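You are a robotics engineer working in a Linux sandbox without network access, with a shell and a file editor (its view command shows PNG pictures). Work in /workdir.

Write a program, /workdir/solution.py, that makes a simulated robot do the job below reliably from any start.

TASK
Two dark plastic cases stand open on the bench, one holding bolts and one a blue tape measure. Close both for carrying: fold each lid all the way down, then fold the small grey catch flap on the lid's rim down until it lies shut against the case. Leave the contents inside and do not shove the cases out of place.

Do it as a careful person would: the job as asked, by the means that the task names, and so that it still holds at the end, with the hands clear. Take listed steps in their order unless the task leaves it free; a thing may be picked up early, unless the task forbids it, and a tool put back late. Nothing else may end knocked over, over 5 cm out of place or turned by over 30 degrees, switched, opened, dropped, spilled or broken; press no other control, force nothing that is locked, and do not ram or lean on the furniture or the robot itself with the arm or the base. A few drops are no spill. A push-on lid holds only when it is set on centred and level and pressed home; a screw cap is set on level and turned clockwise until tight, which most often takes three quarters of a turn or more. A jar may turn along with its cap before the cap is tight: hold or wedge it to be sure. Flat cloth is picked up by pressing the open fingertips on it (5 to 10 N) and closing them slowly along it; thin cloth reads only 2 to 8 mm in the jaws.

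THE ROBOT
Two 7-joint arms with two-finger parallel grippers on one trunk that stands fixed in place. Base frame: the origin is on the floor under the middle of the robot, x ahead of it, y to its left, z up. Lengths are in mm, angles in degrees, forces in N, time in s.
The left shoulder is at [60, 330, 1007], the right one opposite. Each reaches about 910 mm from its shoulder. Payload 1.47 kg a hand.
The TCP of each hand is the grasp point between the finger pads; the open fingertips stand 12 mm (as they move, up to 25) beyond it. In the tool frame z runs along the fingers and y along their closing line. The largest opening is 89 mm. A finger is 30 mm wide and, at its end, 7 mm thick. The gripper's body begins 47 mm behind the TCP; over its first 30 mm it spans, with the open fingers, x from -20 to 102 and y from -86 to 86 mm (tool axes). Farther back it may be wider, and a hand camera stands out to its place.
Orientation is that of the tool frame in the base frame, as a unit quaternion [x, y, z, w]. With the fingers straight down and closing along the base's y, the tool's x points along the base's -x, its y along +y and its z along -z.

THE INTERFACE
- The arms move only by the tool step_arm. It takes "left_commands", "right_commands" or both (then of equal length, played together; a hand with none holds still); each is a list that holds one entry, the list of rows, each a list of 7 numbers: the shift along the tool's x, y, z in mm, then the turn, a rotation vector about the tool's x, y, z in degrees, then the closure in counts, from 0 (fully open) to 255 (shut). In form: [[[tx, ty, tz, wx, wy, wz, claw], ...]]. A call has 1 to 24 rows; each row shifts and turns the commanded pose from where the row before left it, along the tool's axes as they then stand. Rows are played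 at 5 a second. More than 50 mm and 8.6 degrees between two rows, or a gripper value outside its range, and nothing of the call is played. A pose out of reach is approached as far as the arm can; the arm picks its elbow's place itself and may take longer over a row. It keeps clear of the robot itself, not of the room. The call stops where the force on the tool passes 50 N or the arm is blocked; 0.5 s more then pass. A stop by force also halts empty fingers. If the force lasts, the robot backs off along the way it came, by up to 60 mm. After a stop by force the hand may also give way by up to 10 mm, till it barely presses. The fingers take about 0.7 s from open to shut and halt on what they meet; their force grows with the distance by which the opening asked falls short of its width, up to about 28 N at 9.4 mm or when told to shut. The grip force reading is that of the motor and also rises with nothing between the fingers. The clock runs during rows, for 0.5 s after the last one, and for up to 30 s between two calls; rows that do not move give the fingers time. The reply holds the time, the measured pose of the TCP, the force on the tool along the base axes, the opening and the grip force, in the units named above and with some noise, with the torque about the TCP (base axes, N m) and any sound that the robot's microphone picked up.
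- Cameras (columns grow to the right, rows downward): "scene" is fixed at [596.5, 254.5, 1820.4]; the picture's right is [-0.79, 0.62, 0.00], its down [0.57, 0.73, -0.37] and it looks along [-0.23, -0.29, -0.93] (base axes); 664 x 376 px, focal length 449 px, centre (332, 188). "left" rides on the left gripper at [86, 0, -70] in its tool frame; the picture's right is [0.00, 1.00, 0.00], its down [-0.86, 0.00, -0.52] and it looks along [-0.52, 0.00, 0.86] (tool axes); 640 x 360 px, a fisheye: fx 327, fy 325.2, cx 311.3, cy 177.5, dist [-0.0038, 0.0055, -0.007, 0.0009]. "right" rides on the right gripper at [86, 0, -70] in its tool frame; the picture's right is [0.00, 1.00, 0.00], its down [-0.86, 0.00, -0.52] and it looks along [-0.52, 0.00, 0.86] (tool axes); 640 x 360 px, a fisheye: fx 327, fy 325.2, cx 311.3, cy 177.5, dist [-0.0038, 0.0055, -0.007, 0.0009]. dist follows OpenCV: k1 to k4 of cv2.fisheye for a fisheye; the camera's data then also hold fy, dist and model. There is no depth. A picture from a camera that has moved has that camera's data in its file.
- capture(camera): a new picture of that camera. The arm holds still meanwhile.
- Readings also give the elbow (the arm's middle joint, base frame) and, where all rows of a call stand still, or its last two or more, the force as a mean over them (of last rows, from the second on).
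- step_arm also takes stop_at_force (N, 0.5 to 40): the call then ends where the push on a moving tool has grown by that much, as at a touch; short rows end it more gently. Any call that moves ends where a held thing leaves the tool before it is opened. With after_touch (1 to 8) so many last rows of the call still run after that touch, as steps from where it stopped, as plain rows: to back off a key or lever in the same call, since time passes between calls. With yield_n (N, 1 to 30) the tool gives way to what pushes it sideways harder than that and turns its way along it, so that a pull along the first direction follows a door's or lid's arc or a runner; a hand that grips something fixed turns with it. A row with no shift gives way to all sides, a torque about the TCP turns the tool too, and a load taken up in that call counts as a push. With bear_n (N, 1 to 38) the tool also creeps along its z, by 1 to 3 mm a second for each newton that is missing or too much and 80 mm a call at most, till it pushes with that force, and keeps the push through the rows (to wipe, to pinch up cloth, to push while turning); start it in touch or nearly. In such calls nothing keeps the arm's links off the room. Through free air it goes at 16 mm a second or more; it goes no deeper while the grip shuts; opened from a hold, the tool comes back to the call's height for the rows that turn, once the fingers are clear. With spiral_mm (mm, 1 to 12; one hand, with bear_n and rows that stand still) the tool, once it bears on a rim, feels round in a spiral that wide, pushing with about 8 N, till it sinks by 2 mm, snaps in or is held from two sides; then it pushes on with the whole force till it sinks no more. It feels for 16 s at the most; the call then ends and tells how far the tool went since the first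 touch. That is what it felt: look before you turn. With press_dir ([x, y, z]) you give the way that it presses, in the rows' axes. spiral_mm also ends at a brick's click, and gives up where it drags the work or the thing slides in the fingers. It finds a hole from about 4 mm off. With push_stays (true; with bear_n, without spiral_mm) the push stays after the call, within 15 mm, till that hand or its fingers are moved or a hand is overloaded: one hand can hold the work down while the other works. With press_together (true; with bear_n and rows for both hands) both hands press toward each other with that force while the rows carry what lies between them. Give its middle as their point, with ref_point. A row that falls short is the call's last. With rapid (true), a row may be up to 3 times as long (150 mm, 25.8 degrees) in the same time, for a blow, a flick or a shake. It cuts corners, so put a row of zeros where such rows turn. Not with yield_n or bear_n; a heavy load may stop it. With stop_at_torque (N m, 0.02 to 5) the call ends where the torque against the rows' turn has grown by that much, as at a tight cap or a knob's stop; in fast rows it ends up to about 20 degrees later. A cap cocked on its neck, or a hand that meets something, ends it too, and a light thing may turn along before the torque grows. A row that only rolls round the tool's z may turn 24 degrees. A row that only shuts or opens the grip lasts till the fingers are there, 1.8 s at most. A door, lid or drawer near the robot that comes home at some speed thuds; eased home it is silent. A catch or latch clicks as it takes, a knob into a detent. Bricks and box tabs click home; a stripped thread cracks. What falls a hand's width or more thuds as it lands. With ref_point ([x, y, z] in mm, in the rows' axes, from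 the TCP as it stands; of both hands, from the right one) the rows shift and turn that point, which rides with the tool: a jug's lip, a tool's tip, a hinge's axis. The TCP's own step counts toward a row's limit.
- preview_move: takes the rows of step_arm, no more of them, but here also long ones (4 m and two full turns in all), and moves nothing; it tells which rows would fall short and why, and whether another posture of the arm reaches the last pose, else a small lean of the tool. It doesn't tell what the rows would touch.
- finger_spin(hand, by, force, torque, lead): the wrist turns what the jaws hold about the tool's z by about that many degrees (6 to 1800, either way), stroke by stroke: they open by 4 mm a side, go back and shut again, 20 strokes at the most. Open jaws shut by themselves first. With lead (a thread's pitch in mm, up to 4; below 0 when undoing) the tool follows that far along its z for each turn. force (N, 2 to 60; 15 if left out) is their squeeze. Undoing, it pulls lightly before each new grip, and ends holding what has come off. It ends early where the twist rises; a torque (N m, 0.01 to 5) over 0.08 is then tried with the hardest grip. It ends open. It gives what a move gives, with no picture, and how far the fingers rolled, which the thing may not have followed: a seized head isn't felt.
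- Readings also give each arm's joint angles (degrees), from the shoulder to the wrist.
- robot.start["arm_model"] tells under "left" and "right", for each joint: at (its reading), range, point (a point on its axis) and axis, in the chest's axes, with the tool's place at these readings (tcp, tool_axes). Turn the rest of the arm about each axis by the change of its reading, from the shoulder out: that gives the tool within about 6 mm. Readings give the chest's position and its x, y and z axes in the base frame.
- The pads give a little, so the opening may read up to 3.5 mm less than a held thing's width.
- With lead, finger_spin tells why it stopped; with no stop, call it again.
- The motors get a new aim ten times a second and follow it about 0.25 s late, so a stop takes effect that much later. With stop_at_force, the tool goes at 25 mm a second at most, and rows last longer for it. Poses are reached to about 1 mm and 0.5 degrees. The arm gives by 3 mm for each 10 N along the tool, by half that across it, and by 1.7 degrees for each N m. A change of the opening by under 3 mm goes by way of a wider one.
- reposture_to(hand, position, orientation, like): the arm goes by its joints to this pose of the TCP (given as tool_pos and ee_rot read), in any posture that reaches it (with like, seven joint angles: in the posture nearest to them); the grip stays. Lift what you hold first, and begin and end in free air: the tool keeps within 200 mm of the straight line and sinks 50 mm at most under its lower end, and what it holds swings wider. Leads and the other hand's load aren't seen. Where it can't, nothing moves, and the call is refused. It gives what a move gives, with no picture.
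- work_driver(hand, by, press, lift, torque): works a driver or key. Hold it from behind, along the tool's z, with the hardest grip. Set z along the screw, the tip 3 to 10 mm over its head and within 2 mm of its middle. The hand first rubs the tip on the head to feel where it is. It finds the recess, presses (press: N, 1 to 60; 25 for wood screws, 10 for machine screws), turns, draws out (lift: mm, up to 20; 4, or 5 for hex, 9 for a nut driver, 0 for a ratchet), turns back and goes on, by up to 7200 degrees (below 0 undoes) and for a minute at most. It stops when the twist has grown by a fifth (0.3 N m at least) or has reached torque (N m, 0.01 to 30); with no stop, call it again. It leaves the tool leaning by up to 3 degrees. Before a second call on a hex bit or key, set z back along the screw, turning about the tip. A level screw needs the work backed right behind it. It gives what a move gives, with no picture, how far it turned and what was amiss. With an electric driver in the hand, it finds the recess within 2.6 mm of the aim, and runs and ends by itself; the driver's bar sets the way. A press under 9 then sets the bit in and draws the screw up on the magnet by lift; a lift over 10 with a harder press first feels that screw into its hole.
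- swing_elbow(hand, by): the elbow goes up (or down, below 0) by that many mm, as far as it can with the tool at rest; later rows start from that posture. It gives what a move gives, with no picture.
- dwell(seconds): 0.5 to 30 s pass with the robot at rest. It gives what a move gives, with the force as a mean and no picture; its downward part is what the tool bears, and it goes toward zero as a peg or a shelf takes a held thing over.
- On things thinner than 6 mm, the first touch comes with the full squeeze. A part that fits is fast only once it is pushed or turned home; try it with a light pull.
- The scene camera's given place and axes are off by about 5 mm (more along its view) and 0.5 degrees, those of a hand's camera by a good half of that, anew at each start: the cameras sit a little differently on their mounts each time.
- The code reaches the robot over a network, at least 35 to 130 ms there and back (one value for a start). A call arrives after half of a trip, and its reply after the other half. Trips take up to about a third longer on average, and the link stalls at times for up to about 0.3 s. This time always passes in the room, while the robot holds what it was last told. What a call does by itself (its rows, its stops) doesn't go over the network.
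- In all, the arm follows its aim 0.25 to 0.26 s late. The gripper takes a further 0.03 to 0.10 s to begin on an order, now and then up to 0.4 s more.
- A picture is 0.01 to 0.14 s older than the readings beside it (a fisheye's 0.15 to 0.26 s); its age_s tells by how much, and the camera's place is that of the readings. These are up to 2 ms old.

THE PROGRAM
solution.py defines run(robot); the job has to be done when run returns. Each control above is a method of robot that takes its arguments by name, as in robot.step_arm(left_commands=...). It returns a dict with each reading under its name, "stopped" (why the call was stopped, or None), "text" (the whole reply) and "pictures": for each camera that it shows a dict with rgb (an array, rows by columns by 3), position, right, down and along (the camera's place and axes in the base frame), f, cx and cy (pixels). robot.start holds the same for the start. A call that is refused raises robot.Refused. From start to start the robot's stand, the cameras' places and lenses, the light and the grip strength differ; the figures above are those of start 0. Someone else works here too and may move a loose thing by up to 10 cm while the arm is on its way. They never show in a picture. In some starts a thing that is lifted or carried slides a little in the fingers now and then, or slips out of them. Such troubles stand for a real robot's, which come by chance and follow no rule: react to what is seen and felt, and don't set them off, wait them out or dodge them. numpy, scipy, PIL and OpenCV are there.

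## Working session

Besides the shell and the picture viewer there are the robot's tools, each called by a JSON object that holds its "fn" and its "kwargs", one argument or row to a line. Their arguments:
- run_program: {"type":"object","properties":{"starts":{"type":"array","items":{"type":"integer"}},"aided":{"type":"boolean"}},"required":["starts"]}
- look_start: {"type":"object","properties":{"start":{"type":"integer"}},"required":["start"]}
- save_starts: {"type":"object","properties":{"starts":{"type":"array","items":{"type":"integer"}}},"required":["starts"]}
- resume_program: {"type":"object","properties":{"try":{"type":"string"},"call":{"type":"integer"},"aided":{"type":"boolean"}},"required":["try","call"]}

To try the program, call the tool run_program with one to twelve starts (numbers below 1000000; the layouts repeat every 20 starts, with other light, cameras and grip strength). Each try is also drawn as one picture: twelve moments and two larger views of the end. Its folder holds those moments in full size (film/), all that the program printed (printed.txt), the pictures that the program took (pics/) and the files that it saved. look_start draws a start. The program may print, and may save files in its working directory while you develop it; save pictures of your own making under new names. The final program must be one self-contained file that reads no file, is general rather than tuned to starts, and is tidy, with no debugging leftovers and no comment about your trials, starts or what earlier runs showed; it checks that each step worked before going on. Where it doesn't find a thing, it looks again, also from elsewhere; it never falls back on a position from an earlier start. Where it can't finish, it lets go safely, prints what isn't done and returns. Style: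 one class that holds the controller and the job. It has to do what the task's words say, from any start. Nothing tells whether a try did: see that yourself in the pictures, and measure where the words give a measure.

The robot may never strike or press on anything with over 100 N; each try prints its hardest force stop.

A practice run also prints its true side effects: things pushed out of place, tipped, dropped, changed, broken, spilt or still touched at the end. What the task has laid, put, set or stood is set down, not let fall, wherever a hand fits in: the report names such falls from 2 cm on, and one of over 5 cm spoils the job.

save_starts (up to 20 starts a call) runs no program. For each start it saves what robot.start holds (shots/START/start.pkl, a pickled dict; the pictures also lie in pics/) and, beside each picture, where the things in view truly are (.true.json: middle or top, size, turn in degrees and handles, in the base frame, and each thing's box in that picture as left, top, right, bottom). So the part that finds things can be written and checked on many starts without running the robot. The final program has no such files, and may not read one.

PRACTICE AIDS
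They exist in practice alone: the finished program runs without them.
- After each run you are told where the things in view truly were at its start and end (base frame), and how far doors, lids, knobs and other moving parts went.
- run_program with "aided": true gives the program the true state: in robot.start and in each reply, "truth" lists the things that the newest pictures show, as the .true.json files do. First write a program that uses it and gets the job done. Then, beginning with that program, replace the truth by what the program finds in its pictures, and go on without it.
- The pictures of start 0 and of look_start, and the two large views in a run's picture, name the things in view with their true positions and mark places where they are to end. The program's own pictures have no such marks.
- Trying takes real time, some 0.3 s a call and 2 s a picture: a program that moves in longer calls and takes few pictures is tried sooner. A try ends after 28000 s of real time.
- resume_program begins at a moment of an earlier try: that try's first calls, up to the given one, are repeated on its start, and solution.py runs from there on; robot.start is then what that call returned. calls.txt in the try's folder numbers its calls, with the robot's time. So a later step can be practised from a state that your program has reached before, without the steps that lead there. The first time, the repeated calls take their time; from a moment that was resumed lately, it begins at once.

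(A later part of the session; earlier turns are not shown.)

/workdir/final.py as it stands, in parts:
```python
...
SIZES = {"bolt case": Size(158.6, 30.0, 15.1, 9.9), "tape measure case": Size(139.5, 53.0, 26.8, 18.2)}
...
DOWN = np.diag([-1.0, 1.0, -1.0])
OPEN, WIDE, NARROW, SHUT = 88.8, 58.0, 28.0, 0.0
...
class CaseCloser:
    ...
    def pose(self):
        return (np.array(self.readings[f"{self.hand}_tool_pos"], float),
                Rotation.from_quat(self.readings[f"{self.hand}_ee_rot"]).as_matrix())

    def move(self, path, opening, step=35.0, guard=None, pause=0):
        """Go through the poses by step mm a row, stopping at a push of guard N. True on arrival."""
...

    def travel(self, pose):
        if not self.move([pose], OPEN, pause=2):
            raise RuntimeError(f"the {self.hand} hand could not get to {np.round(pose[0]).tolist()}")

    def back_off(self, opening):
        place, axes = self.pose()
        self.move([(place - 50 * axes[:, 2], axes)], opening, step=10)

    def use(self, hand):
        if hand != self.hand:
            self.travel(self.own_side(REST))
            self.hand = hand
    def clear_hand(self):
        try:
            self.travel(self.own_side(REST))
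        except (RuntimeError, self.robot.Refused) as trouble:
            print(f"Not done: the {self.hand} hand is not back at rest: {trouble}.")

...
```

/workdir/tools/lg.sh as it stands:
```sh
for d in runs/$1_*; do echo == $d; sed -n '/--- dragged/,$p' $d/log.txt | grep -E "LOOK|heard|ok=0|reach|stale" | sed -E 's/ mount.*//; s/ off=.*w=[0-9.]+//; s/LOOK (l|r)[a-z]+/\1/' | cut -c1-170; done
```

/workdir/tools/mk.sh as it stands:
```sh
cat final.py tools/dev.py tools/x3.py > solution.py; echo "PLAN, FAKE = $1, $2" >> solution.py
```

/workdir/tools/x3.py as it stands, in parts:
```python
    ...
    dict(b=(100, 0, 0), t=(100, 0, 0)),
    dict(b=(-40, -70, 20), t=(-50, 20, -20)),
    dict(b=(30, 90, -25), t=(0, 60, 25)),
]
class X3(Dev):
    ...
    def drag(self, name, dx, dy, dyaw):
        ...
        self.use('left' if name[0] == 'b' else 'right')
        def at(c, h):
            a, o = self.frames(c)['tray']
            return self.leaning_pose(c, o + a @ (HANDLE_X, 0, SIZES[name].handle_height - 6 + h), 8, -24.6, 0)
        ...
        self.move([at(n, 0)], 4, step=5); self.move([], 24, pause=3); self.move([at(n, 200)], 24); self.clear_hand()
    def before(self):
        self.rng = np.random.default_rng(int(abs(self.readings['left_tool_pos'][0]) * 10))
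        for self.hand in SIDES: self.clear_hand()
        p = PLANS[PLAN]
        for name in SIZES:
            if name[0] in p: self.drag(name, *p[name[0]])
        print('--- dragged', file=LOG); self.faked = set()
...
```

```bash
cd /workdir && for d in runs/014_* runs/015_*; do echo == $d; sed -n '3,/--- dragged/p' $d/log.txt | cut -c1-190; done; grep -c "ok=0" runs/01[345]*/log.txt
```

```text
== runs/014_start18
  t=5.1 r ok=1 p=[331, -280, 1250] off=[0.6, 0.2, -0.4] F=[-0.4, -0.1, -0.3] w=88.9  
  t=8.7 l ok=1 p=[444, 150, 1127] off=[-0.7, -0.1, -1.7] F=[0.0, 0.0, -0.6] w=89.0  
  t=10.7 l ok=1 p=[446, 150, 968] off=[1.3, 0.4, -0.6] F=[-0.2, -0.2, -0.1] w=23.4  
  t=13.4 l ok=1 p=[446, 149, 935] off=[1.3, -1.2, 6.3] F=[-0.3, 0.5, 8.3] w=28.1  
  t=14.4 l ok=0 p=[445, 149, 935] off= F=[-1.2, 0.6, 0.9] w=28.1 stopped in row 3 (left hand): the held thing left the tool;  
  t=20.6 l ok=1 p=[415, 30, 934] off=[2.0, 0.0, 6.0] F=[0.8, 4.1, 11.2] w=28.1  
  t=22.6 l ok=1 p=[415, 29, 934] off= F=[-0.1, -0.2, 0.3] w=28.1  
  t=23.6 l ok=0 p=[415, 28, 960] off=[1.6, -1.5, -168.0] F=[-1.4, -0.2, 1.5] w=25.1 stopped in row 3 (left hand): the held thing left the tool;  
  t=27.7 l ok=1 p=[332, 279, 1247] off=[1.5, -0.6, -2.7] F=[-0.2, 0.6, 0.2] w=88.7  ['heard: thud']
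  t=28.9 l ok=1 p=[330, 280, 1250] off=[-0.5, 0.2, 0.1] F=[-0.2, 0.2, 0.9] w=88.7  
  t=32.5 r ok=1 p=[465, -100, 1136] off=[0.5, -0.2, -0.2] F=[-0.3, -0.7, -0.4] w=88.9  
  t=34.5 r ok=1 p=[464, -100, 976] off=[-0.1, 0.1, -0.6] F=[-0.5, 0.4, 0.5] w=23.7  
  t=37.1 r ok=0 p=[468, -98, 951] off=[4.1, 2.0, 14.1] F=[2.0, 0.0, 18.0] w=31.3  
  t=43.1 r ok=1 p=[468, -98, 951] off= F=[2.5, -0.5, 18.3] w=31.3  
  t=47.1 r ok=0 p=[426, -27, 951] off=[2.3, 2.5, 14.4] F=[0.5, -6.4, 36.2] w=31.3  
  t=48.2 r ok=1 p=[426, -27, 951] off= F=[0.8, -5.0, 37.0] w=31.3  
  t=49.3 r ok=0 p=[421, -30, 966] off=[-2.3, -0.9, -170.3] F=[2.0, 1.6, 3.6] w=31.4 stopped in row 3 (right hand): the held thing left the tool; 
  t=53.5 r ok=0 p=[329, -280, 1239] off=[-1.1, -0.3, -11.0] F=[0.5, -0.3, 0.2] w=89.0  
--- dragged
== runs/015_start19
  t=4.9 r ok=1 p=[332, -280, 1250] off=[1.8, -0.1, 0.3] F=[-0.8, 0.2, -0.1] w=88.8  
  t=8.5 l ok=1 p=[444, 153, 1128] off=[-0.4, 3.2, -0.4] F=[1.0, 0.4, 0.0] w=88.6  
  t=10.5 l ok=1 p=[445, 147, 968] off=[0.6, -3.4, 0.0] F=[0.2, -0.5, -0.8] w=23.5  
  t=13.3 l ok=0 p=[450, 150, 942] off=[5.7, 0.2, 13.2] F=[3.3, -1.2, 15.5] w=26.4  
  t=14.2 l ok=0 p=[451, 150, 945] off= F=[-2.3, 0.8, 3.7] w=4.5 stopped in row 1 (left hand): the held thing left the tool;  
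  t=21.8 l ok=0 p=[493, 298, 944] off=[4.5, -4.8, 15.4] F=[-1.2, -7.8, 23.6] w=4.7  
  t=24.0 l ok=1 p=[492, 298, 943] off= F=[-1.1, -0.4, -0.2] w=23.9  
  t=25.8 l ok=0 p=[493, 306, 1114] off=[4.7, 3.9, -14.7] F=[1.0, -1.2, 0.5] w=24.3  ['heard: thud']
  t=28.7 l ok=1 p=[329, 277, 1246] off=[-0.9, -2.6, -4.2] F=[0.6, -1.4, 0.6] w=88.8  
  t=29.9 l ok=1 p=[330, 280, 1251] off=[0.4, -0.5, 1.1] F=[0.2, -0.2, 0.3] w=88.8  
  t=33.5 r ok=1 p=[466, -100, 1137] off=[1.5, -0.1, 0.0] F=[1.1, 0.8, -1.1] w=88.8  
  t=35.4 r ok=1 p=[463, -102, 976] off=[-0.9, -1.7, -0.6] F=[1.0, -1.0, 1.0] w=23.9  
  t=37.5 r ok=0 p=[469, -100, 960] off=[5.0, -0.4, 23.4] F=[3.3, -0.6, 4.6] w=39.8 stopped in row 8 (right hand): the force on the tool passed  
  t=39.0 r ok=1 p=[468, -100, 961] off= F=[-1.8, -1.2, 6.0] w=25.9  
  t=41.0 r ok=0 p=[479, -98, 953] off=[1.3, 4.0, 16.7] F=[-1.7, -1.2, 0.7] w=30.8 stopped in row 6 (right hand): the held thing left the tool; 
  t=42.1 r ok=1 p=[480, -98, 953] off= F=[0.1, 0.0, -0.8] w=30.6  
  t=43.1 r ok=0 p=[480, -98, 978] off=[2.3, 4.6, -158.5] F=[-2.2, 0.1, 6.3] w=25.8 stopped in row 2 (right hand): the held thing left the tool; 
  t=46.3 r ok=1 p=[328, -277, 1241] off=[-2.3, 2.8, -8.9] F=[-0.5, -0.2, 0.8] w=88.5  ['heard: thud']
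--- dragged
runs/013_start17/log.txt:7
runs/014_start18/log.txt:6
runs/015_start19/log.txt:7
```

View /workdir/runs/015_start19/film.png

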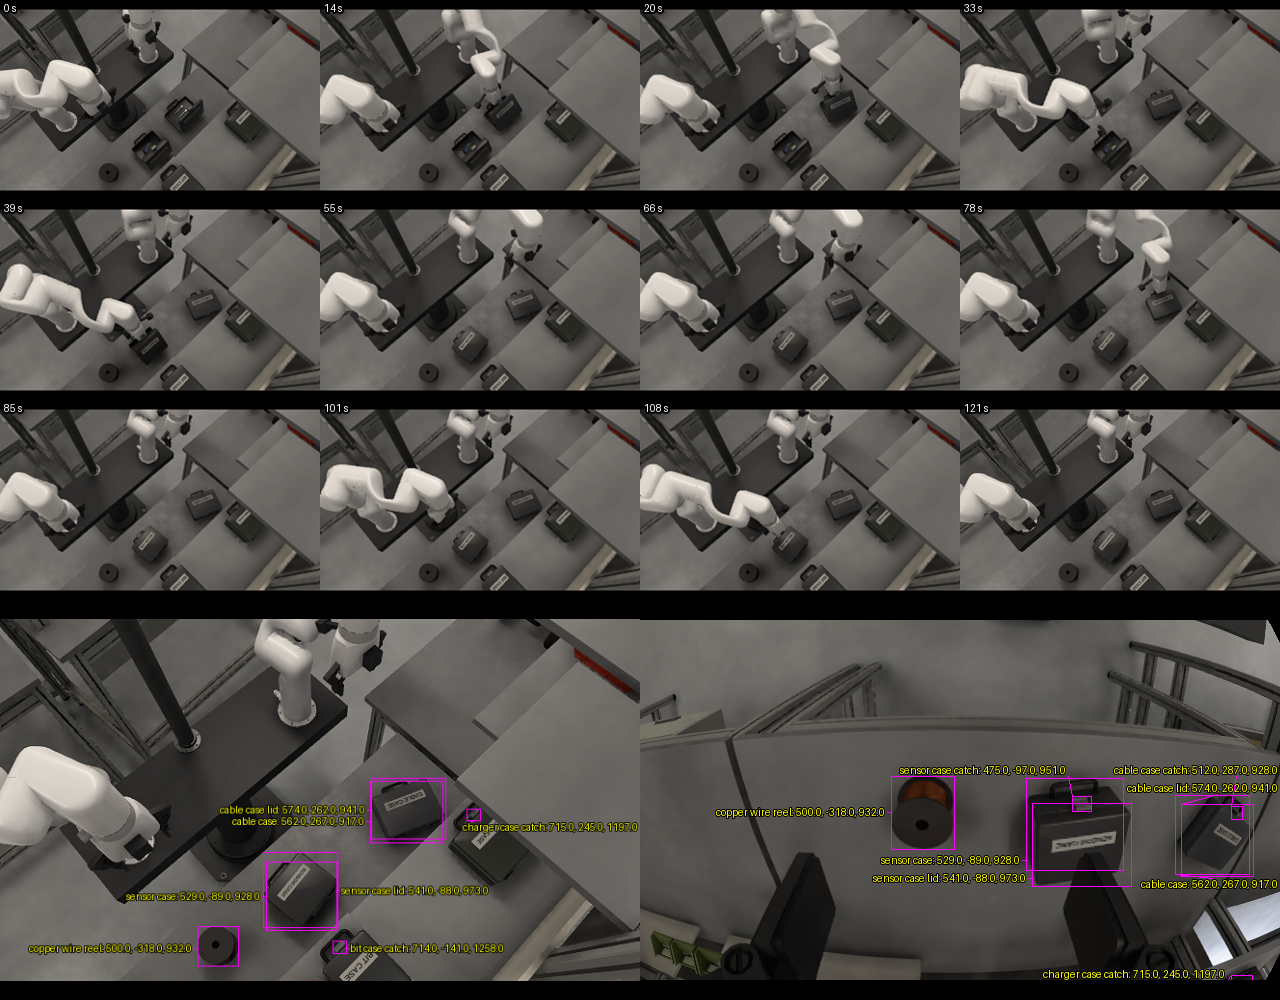

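```bash
cd /workdir && python - <<'EOF'
s=open('final.py').read()
old=s[s.index("    def travel(self, pose):"):s.index("    def back_off(")]
new='''    def travel(self, pose):
        """Take the open hand through free air to the pose, correcting once if it lands short."""
        for _ in range(2):
            if self.move([pose], OPEN, pause=2):
                return
            if self.readings["stopped"]:
                self.back_off(OPEN)
                break
        raise RuntimeError(f"the {self.hand} hand could not get to {np.round(pose[0]).tolist()}")

'''
s=s.replace(old,new)
open('final.py','w').write(s)
s=open('tools/x3.py').read()
old=s[s.index("        def at(c, h):"):s.index("    def before")]
new='''        o = np.array([c.x, c.y, 900.]); top = SIZES[name].tray_height
        if dyaw == 0:
            p = o + (-145, 0, 26); w = OPEN; dx += 8
        else:
            p = o + (-98, dyaw, top + 10); w = SHUT
        self.travel((p + (0, 0, 200), DOWN)); self.move([(p + (0, 0, 50), DOWN)], w, pause=3); self.move([(p, DOWN)], w, step=8)
        self.move([(p + (dx, dy, 0), DOWN)], w, step=5)
        e = p + (0.93 * dx, 0.93 * dy, 0)
        self.move([(e, DOWN), (e + (0, 0, 50), DOWN), (np.array([400, e[1], 1200]), DOWN)], w, step=15); self.clear_hand()
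'''
s=s.replace(old,new)
s=s.replace("dict(b=(-40, -70, 20), t=(-50, 20, -20)),","dict(b=(-45, -50, -55), t=(-60, -30, -50)),").replace("dict(b=(30, 90, -25), t=(0, 60, 25)),","dict(b=(-15, 65, 55), t=(-25, 60, 50)),\n    dict(),")
open('tools/x3.py','w').write(s)
EOF
sh tools/mk.sh 0 1
```

```text
(no output)
```

{"fn": "run_program", "kwargs": {
  "starts": [17],
  "aided": true
}}

```text
start 17: the program ran to its end; ended at 98 s after 44 calls; force stops 0; side effects: back case was pushed out of place; far case was pushed out of place; picture: runs/016_start17/film.png
truly, at the start (base frame, mm): cable case lid middle [586.0, 150.0, 992.0], turned to 73.9 degrees (shut 0.0, open 110.0); cable case catch middle [564.0, 150.0, 1061.0], turned to 90.0 degrees (shut 0.0, open 90.0); sensor case lid middle [615.0, -100.0, 1018.0], turned to 74.0 degrees (shut 0.0, open 110.0); sensor case catch middle [584.0, -100.0, 1084.0], turned to 90.0 degrees (shut 0.0, open 90.0)
truly, at the end (base frame, mm): cable case lid middle [630.0, 150.0, 941.0], turned to -0.0 degrees (shut 0.0, open 110.0); cable case catch middle [564.0, 150.0, 928.0], turned to -0.0 degrees (shut 0.0, open 90.0); sensor case lid middle [751.0, -100.0, 1004.0], turned to 110.0 degrees (shut 0.0, open 110.0); sensor case catch middle [765.0, -100.0, 1075.0], turned to 90.0 degrees (shut 0.0, open 90.0); copper wire reel middle [500.0, -318.0, 932.0], turned -90.0 degrees; socket set case catch middle [714.0, -309.0, 1262.0], turned to -0.0 degrees (shut 0.0, open 90.0); charger case catch middle [715.0, 245.0, 1197.0], turned to -0.0 degrees (shut 0.0, open 90.0); socket set case middle [768.0, -309.0, 1249.0], turned -90.0 degrees
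truly, parts that move: cable case lid turns from 0 (shut) to 110 (open) degrees: 73.9 at the start, -0 to 73.9 on the way, -0 at the end; cable case catch turns from 0 (shut) to 90 (open) degrees: 90 at the start, -0 to 90 on the way, -0 at the end; sensor case lid turns from 0 (shut) to 110 (open) degrees: 74 at the start, 74 to 110 on the way, 110 at the end; sensor case catch turns from 0 (shut) to 90 (open) degrees: 90 at the start, 90 to 90 on the way, 90 at the end; charger case catch turns from 0 (shut) to 90 (open) degrees: -0 at the start, -0 to -0 on the way, -0 at the end; charger case lid turns from 0 (shut) to 110 (open) degrees: -0 at the start, -0 to -0 on the way, -0 at the end; socket set case lid turns from 0 (shut) to 110 (open) degrees: -0 at the start, -0 to -0 on the way, -0 at the end; socket set case catch turns from 0 (shut) to 90 (open) degrees: -0 at the start, -0 to -0 on the way, -0 at the end
The bolt case is closed and its catch is shut.
Not done: the tape measure case is not closed and latched: the right hand could not get to [756.0, -72.0, 1156.0].
```

```bash
cd /workdir && sh tools/lg.sh 016; sh tools/mk.sh 1 1
```

```text
== runs/016_start17
l bolt [690.5, 148.6, 896.5, 0.5, -0.0, 90.0] 0.83 true [690.0, 150.0, 930.0] yaw -0.0 lid -0.0 flap 89.9
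l bolt [688.2, 148.9, 899.1, 0.2, -0.1, 90.0] 0.81 true [690.0, 150.0, 930.0] yaw -0.0 lid -0.0 flap 89.9
--- stale by 8 -17
l bolt [690.6, 150.2, 899.4, 0.2, -0.2, 86.0] 0.74 true [690.0, 150.0, 930.0] yaw -0.0 lid -0.0 flap 89.9
l bolt [688.1, 148.2, 899.6, 0.0, 0.0, 84.0] 0.82 true [690.0, 150.0, 930.0] yaw -0.0 lid -0.0 flap 89.9
l bolt [690.7, 150.1, 899.3, 0.2, 0.0, 88.0] 0.78 true [690.0, 150.0, 930.0] yaw -0.0 lid -0.0 flap 89.9
  t=76.8 l ok=1 p=[546, 150, 944]  ['heard: click']
l bolt [691.6, 149.5, 899.7, 0.2, 0.0, 0.0] 0.76 true [691.0, 150.0, 930.0] yaw -0.0 lid -0.0 flap -0.0
l tape [709.6, -103.0, 899.7, 0.1, 24.0, 0.0] 0.65 true [710.0, -100.0, 953.0] yaw -0.0 lid 110.0 flap 90.0
r tape [710.9, -101.3, 896.9, 0.2, 109.6, 84.0] 0.78 true [710.0, -100.0, 953.0] yaw -0.0 lid 110.0 flap 90.0
--- stale by 18 29
  t=94.4 r ok=0 p=[584, -98, 1180]  ['right hand out of reach, approached as far as the arm can: row 4 (row 4: the arm is stretc']
  t=95.2 r ok=0 p=[584, -98, 1179]  ['right hand out of reach, approached as far as the arm can: row 1 (row 1: the arm is stretc']
```

{"fn": "run_program", "kwargs": {
  "starts": [18],
  "aided": true
}}

```text
start 18: the program ran to its end; ended at 148 s after 65 calls; force stops 0; side effects: back case was pushed out of place; far case was pushed out of place; picture: runs/017_start18/film.png
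truly, at the start (base frame, mm): cable case lid middle [586.0, 150.0, 992.0], turned to 73.9 degrees (shut 0.0, open 110.0); cable case catch middle [564.0, 150.0, 1061.0], turned to 90.0 degrees (shut 0.0, open 90.0); sensor case lid middle [615.0, -100.0, 1018.0], turned to 74.0 degrees (shut 0.0, open 110.0); sensor case catch middle [584.0, -100.0, 1084.0], turned to 90.0 degrees (shut 0.0, open 90.0); ten-millimetre bolt middle [500.0, 150.0, 913.0], turned -90.0 degrees; ten-millimetre bolt middle [530.0, 150.0, 913.0], turned -90.0 degrees; cable case middle [518.0, 150.0, 917.0], turned -90.0 degrees; ten-millimetre bolt middle [560.0, 150.0, 913.0], turned -90.0 degrees; tape measure middle [550.0, -100.0, 937.0], turned -90.0 degrees; sensor case middle [538.0, -100.0, 928.0], turned -90.0 degrees
truly, at the end (base frame, mm): cable case lid middle [492.0, 108.0, 941.0], turned to -0.0 degrees (shut 0.0, open 110.0); cable case catch middle [426.0, 108.0, 928.0], turned to -0.0 degrees (shut 0.0, open 90.0); sensor case lid middle [501.0, -131.0, 973.0], turned to -0.0 degrees (shut 0.0, open 110.0); sensor case catch middle [436.0, -124.0, 951.0], turned to 0.1 degrees (shut 0.0, open 90.0); copper wire reel middle [500.0, -318.0, 932.0], turned -90.0 degrees; socket set case catch middle [714.0, -309.0, 1262.0], turned to -0.0 degrees (shut 0.0, open 90.0); tape measure middle [501.0, -131.0, 937.0], turned -96.0 degrees; charger case catch middle [715.0, 245.0, 1197.0], turned to -0.0 degrees (shut 0.0, open 90.0); sensor case middle [489.0, -130.0, 928.0], turned -96.0 degrees; cable case middle [480.0, 108.0, 917.0], turned -90.0 degrees; socket set case middle [768.0, -309.0, 1249.0], turned -90.0 degrees
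truly, parts that move: cable case lid turns from 0 (shut) to 110 (open) degrees: 73.9 at the start, -0 to 73.9 on the way, -0 at the end; cable case catch turns from 0 (shut) to 90 (open) degrees: 90 at the start, -0 to 90 on the way, -0 at the end; sensor case lid turns from 0 (shut) to 110 (open) degrees: 74 at the start, -0 to 77 on the way, -0 at the end; sensor case catch turns from 0 (shut) to 90 (open) degrees: 90 at the start, 0.1 to 90 on the way, 0.1 at the end; socket set case lid turns from 0 (shut) to 110 (open) degrees: -0 at the start, -0 to -0 on the way, -0 at the end; socket set case catch turns from 0 (shut) to 90 (open) degrees: -0 at the start, -0 to -0 on the way, -0 at the end; charger case catch turns from 0 (shut) to 90 (open) degrees: -0 at the start, -0 to -0 on the way, -0 at the end; bit case catch turns from 0 (shut) to 90 (open) degrees: -0 at the start, -0 to -0 on the way, -0 at the end
The bolt case is closed and its catch is shut.
The tape measure case is closed and its catch is shut.
```

```bash
cd /workdir && sh tools/lg.sh 017; sh tools/mk.sh 2 1
```

```text
== runs/017_start18
l bolt [553.0, 107.9, 901.1, 0.6, -0.5, 86.0] 0.8 true [552.0, 109.0, 930.0] yaw -0.0 lid -0.0 flap 89.9
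l bolt [552.1, 108.2, 901.0, 0.4, -0.4, 90.0] 0.81 true [552.0, 109.0, 930.0] yaw -0.0 lid -0.0 flap 89.9
--- stale by 76 -26
l bolt None None true [552.0, 109.0, 930.0] yaw -0.0 lid -0.0 flap 89.9
l bolt [551.5, 107.9, 900.9, 0.4, -0.2, 90.0] 0.8 true [552.0, 109.0, 930.0] yaw -0.0 lid -0.0 flap 89.9
l bolt [553.1, 109.5, 899.7, 0.4, -0.0, 90.0] 0.72 true [552.0, 109.0, 930.0] yaw -0.0 lid -0.0 flap 89.9
  t=73.7 l ok=1 p=[408, 109, 944]  ['heard: click']
l bolt [554.1, 109.1, 899.5, 0.6, 0.0, 0.0] 0.71 true [554.0, 109.0, 930.0] yaw -0.0 lid -0.0 flap -0.0
l tape [565.6, -140.7, 898.5, -5.1, 77.6, 90.0] 0.83 true [562.0, -137.0, 953.0] yaw -5.8 lid 77.0 flap 90.0
r tape [561.6, -136.9, 900.0, -5.8, 77.1, 90.0] 0.85 true [562.0, -137.0, 953.0] yaw -5.8 lid 77.0 flap 90.0
--- stale by -36 -41
r tape [562.1, -135.7, 900.7, -5.6, 77.0, 86.0] 0.8 true [562.0, -137.0, 953.0] yaw -5.8 lid 77.0 flap 90.0
r tape [561.5, -137.2, 900.8, -5.6, 76.9, 90.0] 0.86 true [562.0, -137.0, 953.0] yaw -5.8 lid 77.0 flap 90.0
r tape [562.7, -135.9, 900.3, -5.5, 77.1, 90.0] 0.86 true [562.0, -137.0, 953.0] yaw -5.8 lid 77.0 flap 90.0
r tape [562.8, -135.6, 899.7, -5.7, 0.2, 90.0] 0.8 true [563.0, -137.0, 953.0] yaw -5.7 lid -0.0 flap 90.0
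  t=139.9 r ok=1 p=[418, -120, 966]  ['heard: click']
r tape [562.5, -135.7, 900.0, -5.6, 0.4, 0.0] 0.82 true [563.0, -137.0, 953.0] yaw -5.7 lid -0.0 flap 0.1
```

{"fn": "run_program", "kwargs": {
  "starts": [19],
  "aided": true
}}

```text
start 19: the program ran to its end; ended at 177 s after 77 calls; force stops 0; side effects: far case was pushed out of place; back case was pushed out of place; picture: runs/018_start19/film.png
truly, at the start (base frame, mm): cable case lid middle [586.0, 150.0, 992.0], turned to 73.9 degrees (shut 0.0, open 110.0); cable case catch middle [564.0, 150.0, 1061.0], turned to 90.0 degrees (shut 0.0, open 90.0); sensor case lid middle [615.0, -100.0, 1018.0], turned to 74.0 degrees (shut 0.0, open 110.0); sensor case catch middle [584.0, -100.0, 1084.0], turned to 90.0 degrees (shut 0.0, open 90.0); bit case catch middle [714.0, -141.0, 1258.0], turned to -0.0 degrees (shut 0.0, open 90.0); tape measure middle [550.0, -100.0, 937.0], turned -90.0 degrees; copper wire reel middle [500.0, -318.0, 932.0], turned -90.0 degrees; sensor case middle [538.0, -100.0, 928.0], turned -90.0 degrees; bit case middle [768.0, -141.0, 1247.0], turned -90.0 degrees; bit case lid middle [781.0, -141.0, 1272.0], turned to -0.0 degrees (shut 0.0, open 110.0); socket set case middle [768.0, -309.0, 1249.0], turned -90.0 degrees; ten-millimetre bolt middle [500.0, 150.0, 913.0], turned -90.0 degrees
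truly, at the end (base frame, mm): cable case lid middle [515.0, 201.0, 941.0], turned to -0.0 degrees (shut 0.0, open 110.0); cable case catch middle [450.0, 210.0, 928.0], turned to -0.0 degrees (shut 0.0, open 90.0); sensor case lid middle [524.0, -47.0, 973.0], turned to -0.0 degrees (shut 0.0, open 110.0); sensor case catch middle [459.0, -39.0, 951.0], turned to -0.0 degrees (shut 0.0, open 90.0); copper wire reel middle [500.0, -318.0, 932.0], turned -90.0 degrees; socket set case catch middle [714.0, -309.0, 1262.0], turned to -0.0 degrees (shut 0.0, open 90.0); charger case catch middle [715.0, 245.0, 1197.0], turned to -0.0 degrees (shut 0.0, open 90.0); cable case middle [503.0, 203.0, 917.0], turned -98.0 degrees; bit case catch middle [714.0, -141.0, 1258.0], turned to -0.0 degrees (shut 0.0, open 90.0); tape measure middle [524.0, -48.0, 937.0], turned -98.0 degrees; socket set case middle [768.0, -309.0, 1249.0], turned -90.0 degrees
truly, parts that move: cable case lid turns from 0 (shut) to 110 (open) degrees: 73.9 at the start, -0 to 73.9 on the way, -0 at the end; cable case catch turns from 0 (shut) to 90 (open) degrees: 90 at the start, -0 to 90 on the way, -0 at the end; sensor case lid turns from 0 (shut) to 110 (open) degrees: 74 at the start, 0 to 75.1 on the way, -0 at the end; sensor case catch turns from 0 (shut) to 90 (open) degrees: 90 at the start, -0 to 90 on the way, -0 at the end; bit case catch turns from 0 (shut) to 90 (open) degrees: -0 at the start, -0 to -0 on the way, -0 at the end; bit case lid turns from 0 (shut) to 110 (open) degrees: -0 at the start, -0 to -0 on the way, -0 at the end; charger case catch turns from 0 (shut) to 90 (open) degrees: -0 at the start, -0 to -0 on the way, -0 at the end; charger case lid turns from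 0 (shut) to 110 (open) degrees: -0 at the start, -0 to -0 on the way, -0 at the end
The bolt case is closed and its catch is shut.
The tape measure case is closed and its catch is shut.
```

```bash
cd /workdir && sh tools/lg.sh 018
```

```text
== runs/018_start19
l bolt [571.9, 191.9, 901.0, -8.0, 67.9, 48.0] 0.83 true [573.0, 193.0, 930.0] yaw -8.0 lid 68.2 flap 90.0
l bolt [573.1, 192.4, 900.0, -8.0, 68.2, 48.0] 0.8 true [573.0, 193.0, 930.0] yaw -8.0 lid 68.2 flap 90.0
--- stale by 52 -66
l bolt [573.4, 193.2, 901.1, -7.9, 68.0, 90.0] 0.67 true [573.0, 193.0, 930.0] yaw -8.0 lid 68.2 flap 90.0
l bolt [572.4, 192.7, 900.2, -7.9, 68.2, 88.0] 0.82 true [573.0, 193.0, 930.0] yaw -8.0 lid 68.2 flap 90.0
l bolt [573.4, 192.6, 900.4, -8.2, 68.2, 88.0] 0.67 true [573.0, 193.0, 930.0] yaw -8.0 lid 68.2 flap 90.0
l bolt [575.1, 192.4, 899.5, -8.0, 0.2, 90.0] 0.71 true [575.0, 193.0, 930.0] yaw -7.5 lid -0.0 flap 90.0
  t=100.1 l ok=1 p=[432, 211, 944]  ['heard: click']
l bolt [575.8, 192.2, 899.7, -7.8, 0.4, 0.0] 0.67 true [576.0, 193.0, 930.0] yaw -7.5 lid -0.0 flap -0.0
l tape [584.0, -60.1, 897.8, -7.7, 77.6, 86.0] 0.85 true [585.0, -56.0, 953.0] yaw -7.5 lid 75.1 flap 90.0
r tape [585.3, -55.9, 901.9, -7.3, 75.0, 90.0] 0.83 true [585.0, -56.0, 953.0] yaw -7.5 lid 75.1 flap 90.0
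--- stale by 0 -23
r tape [584.5, -55.7, 899.0, -7.3, 75.5, 90.0] 0.82 true [585.0, -56.0, 953.0] yaw -7.5 lid 75.1 flap 90.0
r tape [584.9, -56.5, 901.3, -7.3, 75.0, 90.0] 0.83 true [585.0, -56.0, 953.0] yaw -7.5 lid 75.1 flap 90.0
r tape [584.5, -55.4, 900.1, -7.2, 75.3, 90.0] 0.85 true [585.0, -56.0, 953.0] yaw -7.5 lid 75.1 flap 90.0
r tape [585.0, -54.9, 900.0, -7.5, 0.3, 90.0] 0.76 true [585.0, -56.0, 953.0] yaw -7.5 lid -0.0 flap 90.0
  t=168.6 r ok=1 p=[442, -35, 966]  ['heard: click']
r tape [585.2, -54.6, 900.1, -7.6, 0.4, 2.0] 0.75 true [586.0, -56.0, 953.0] yaw -7.5 lid -0.0 flap -0.0
```

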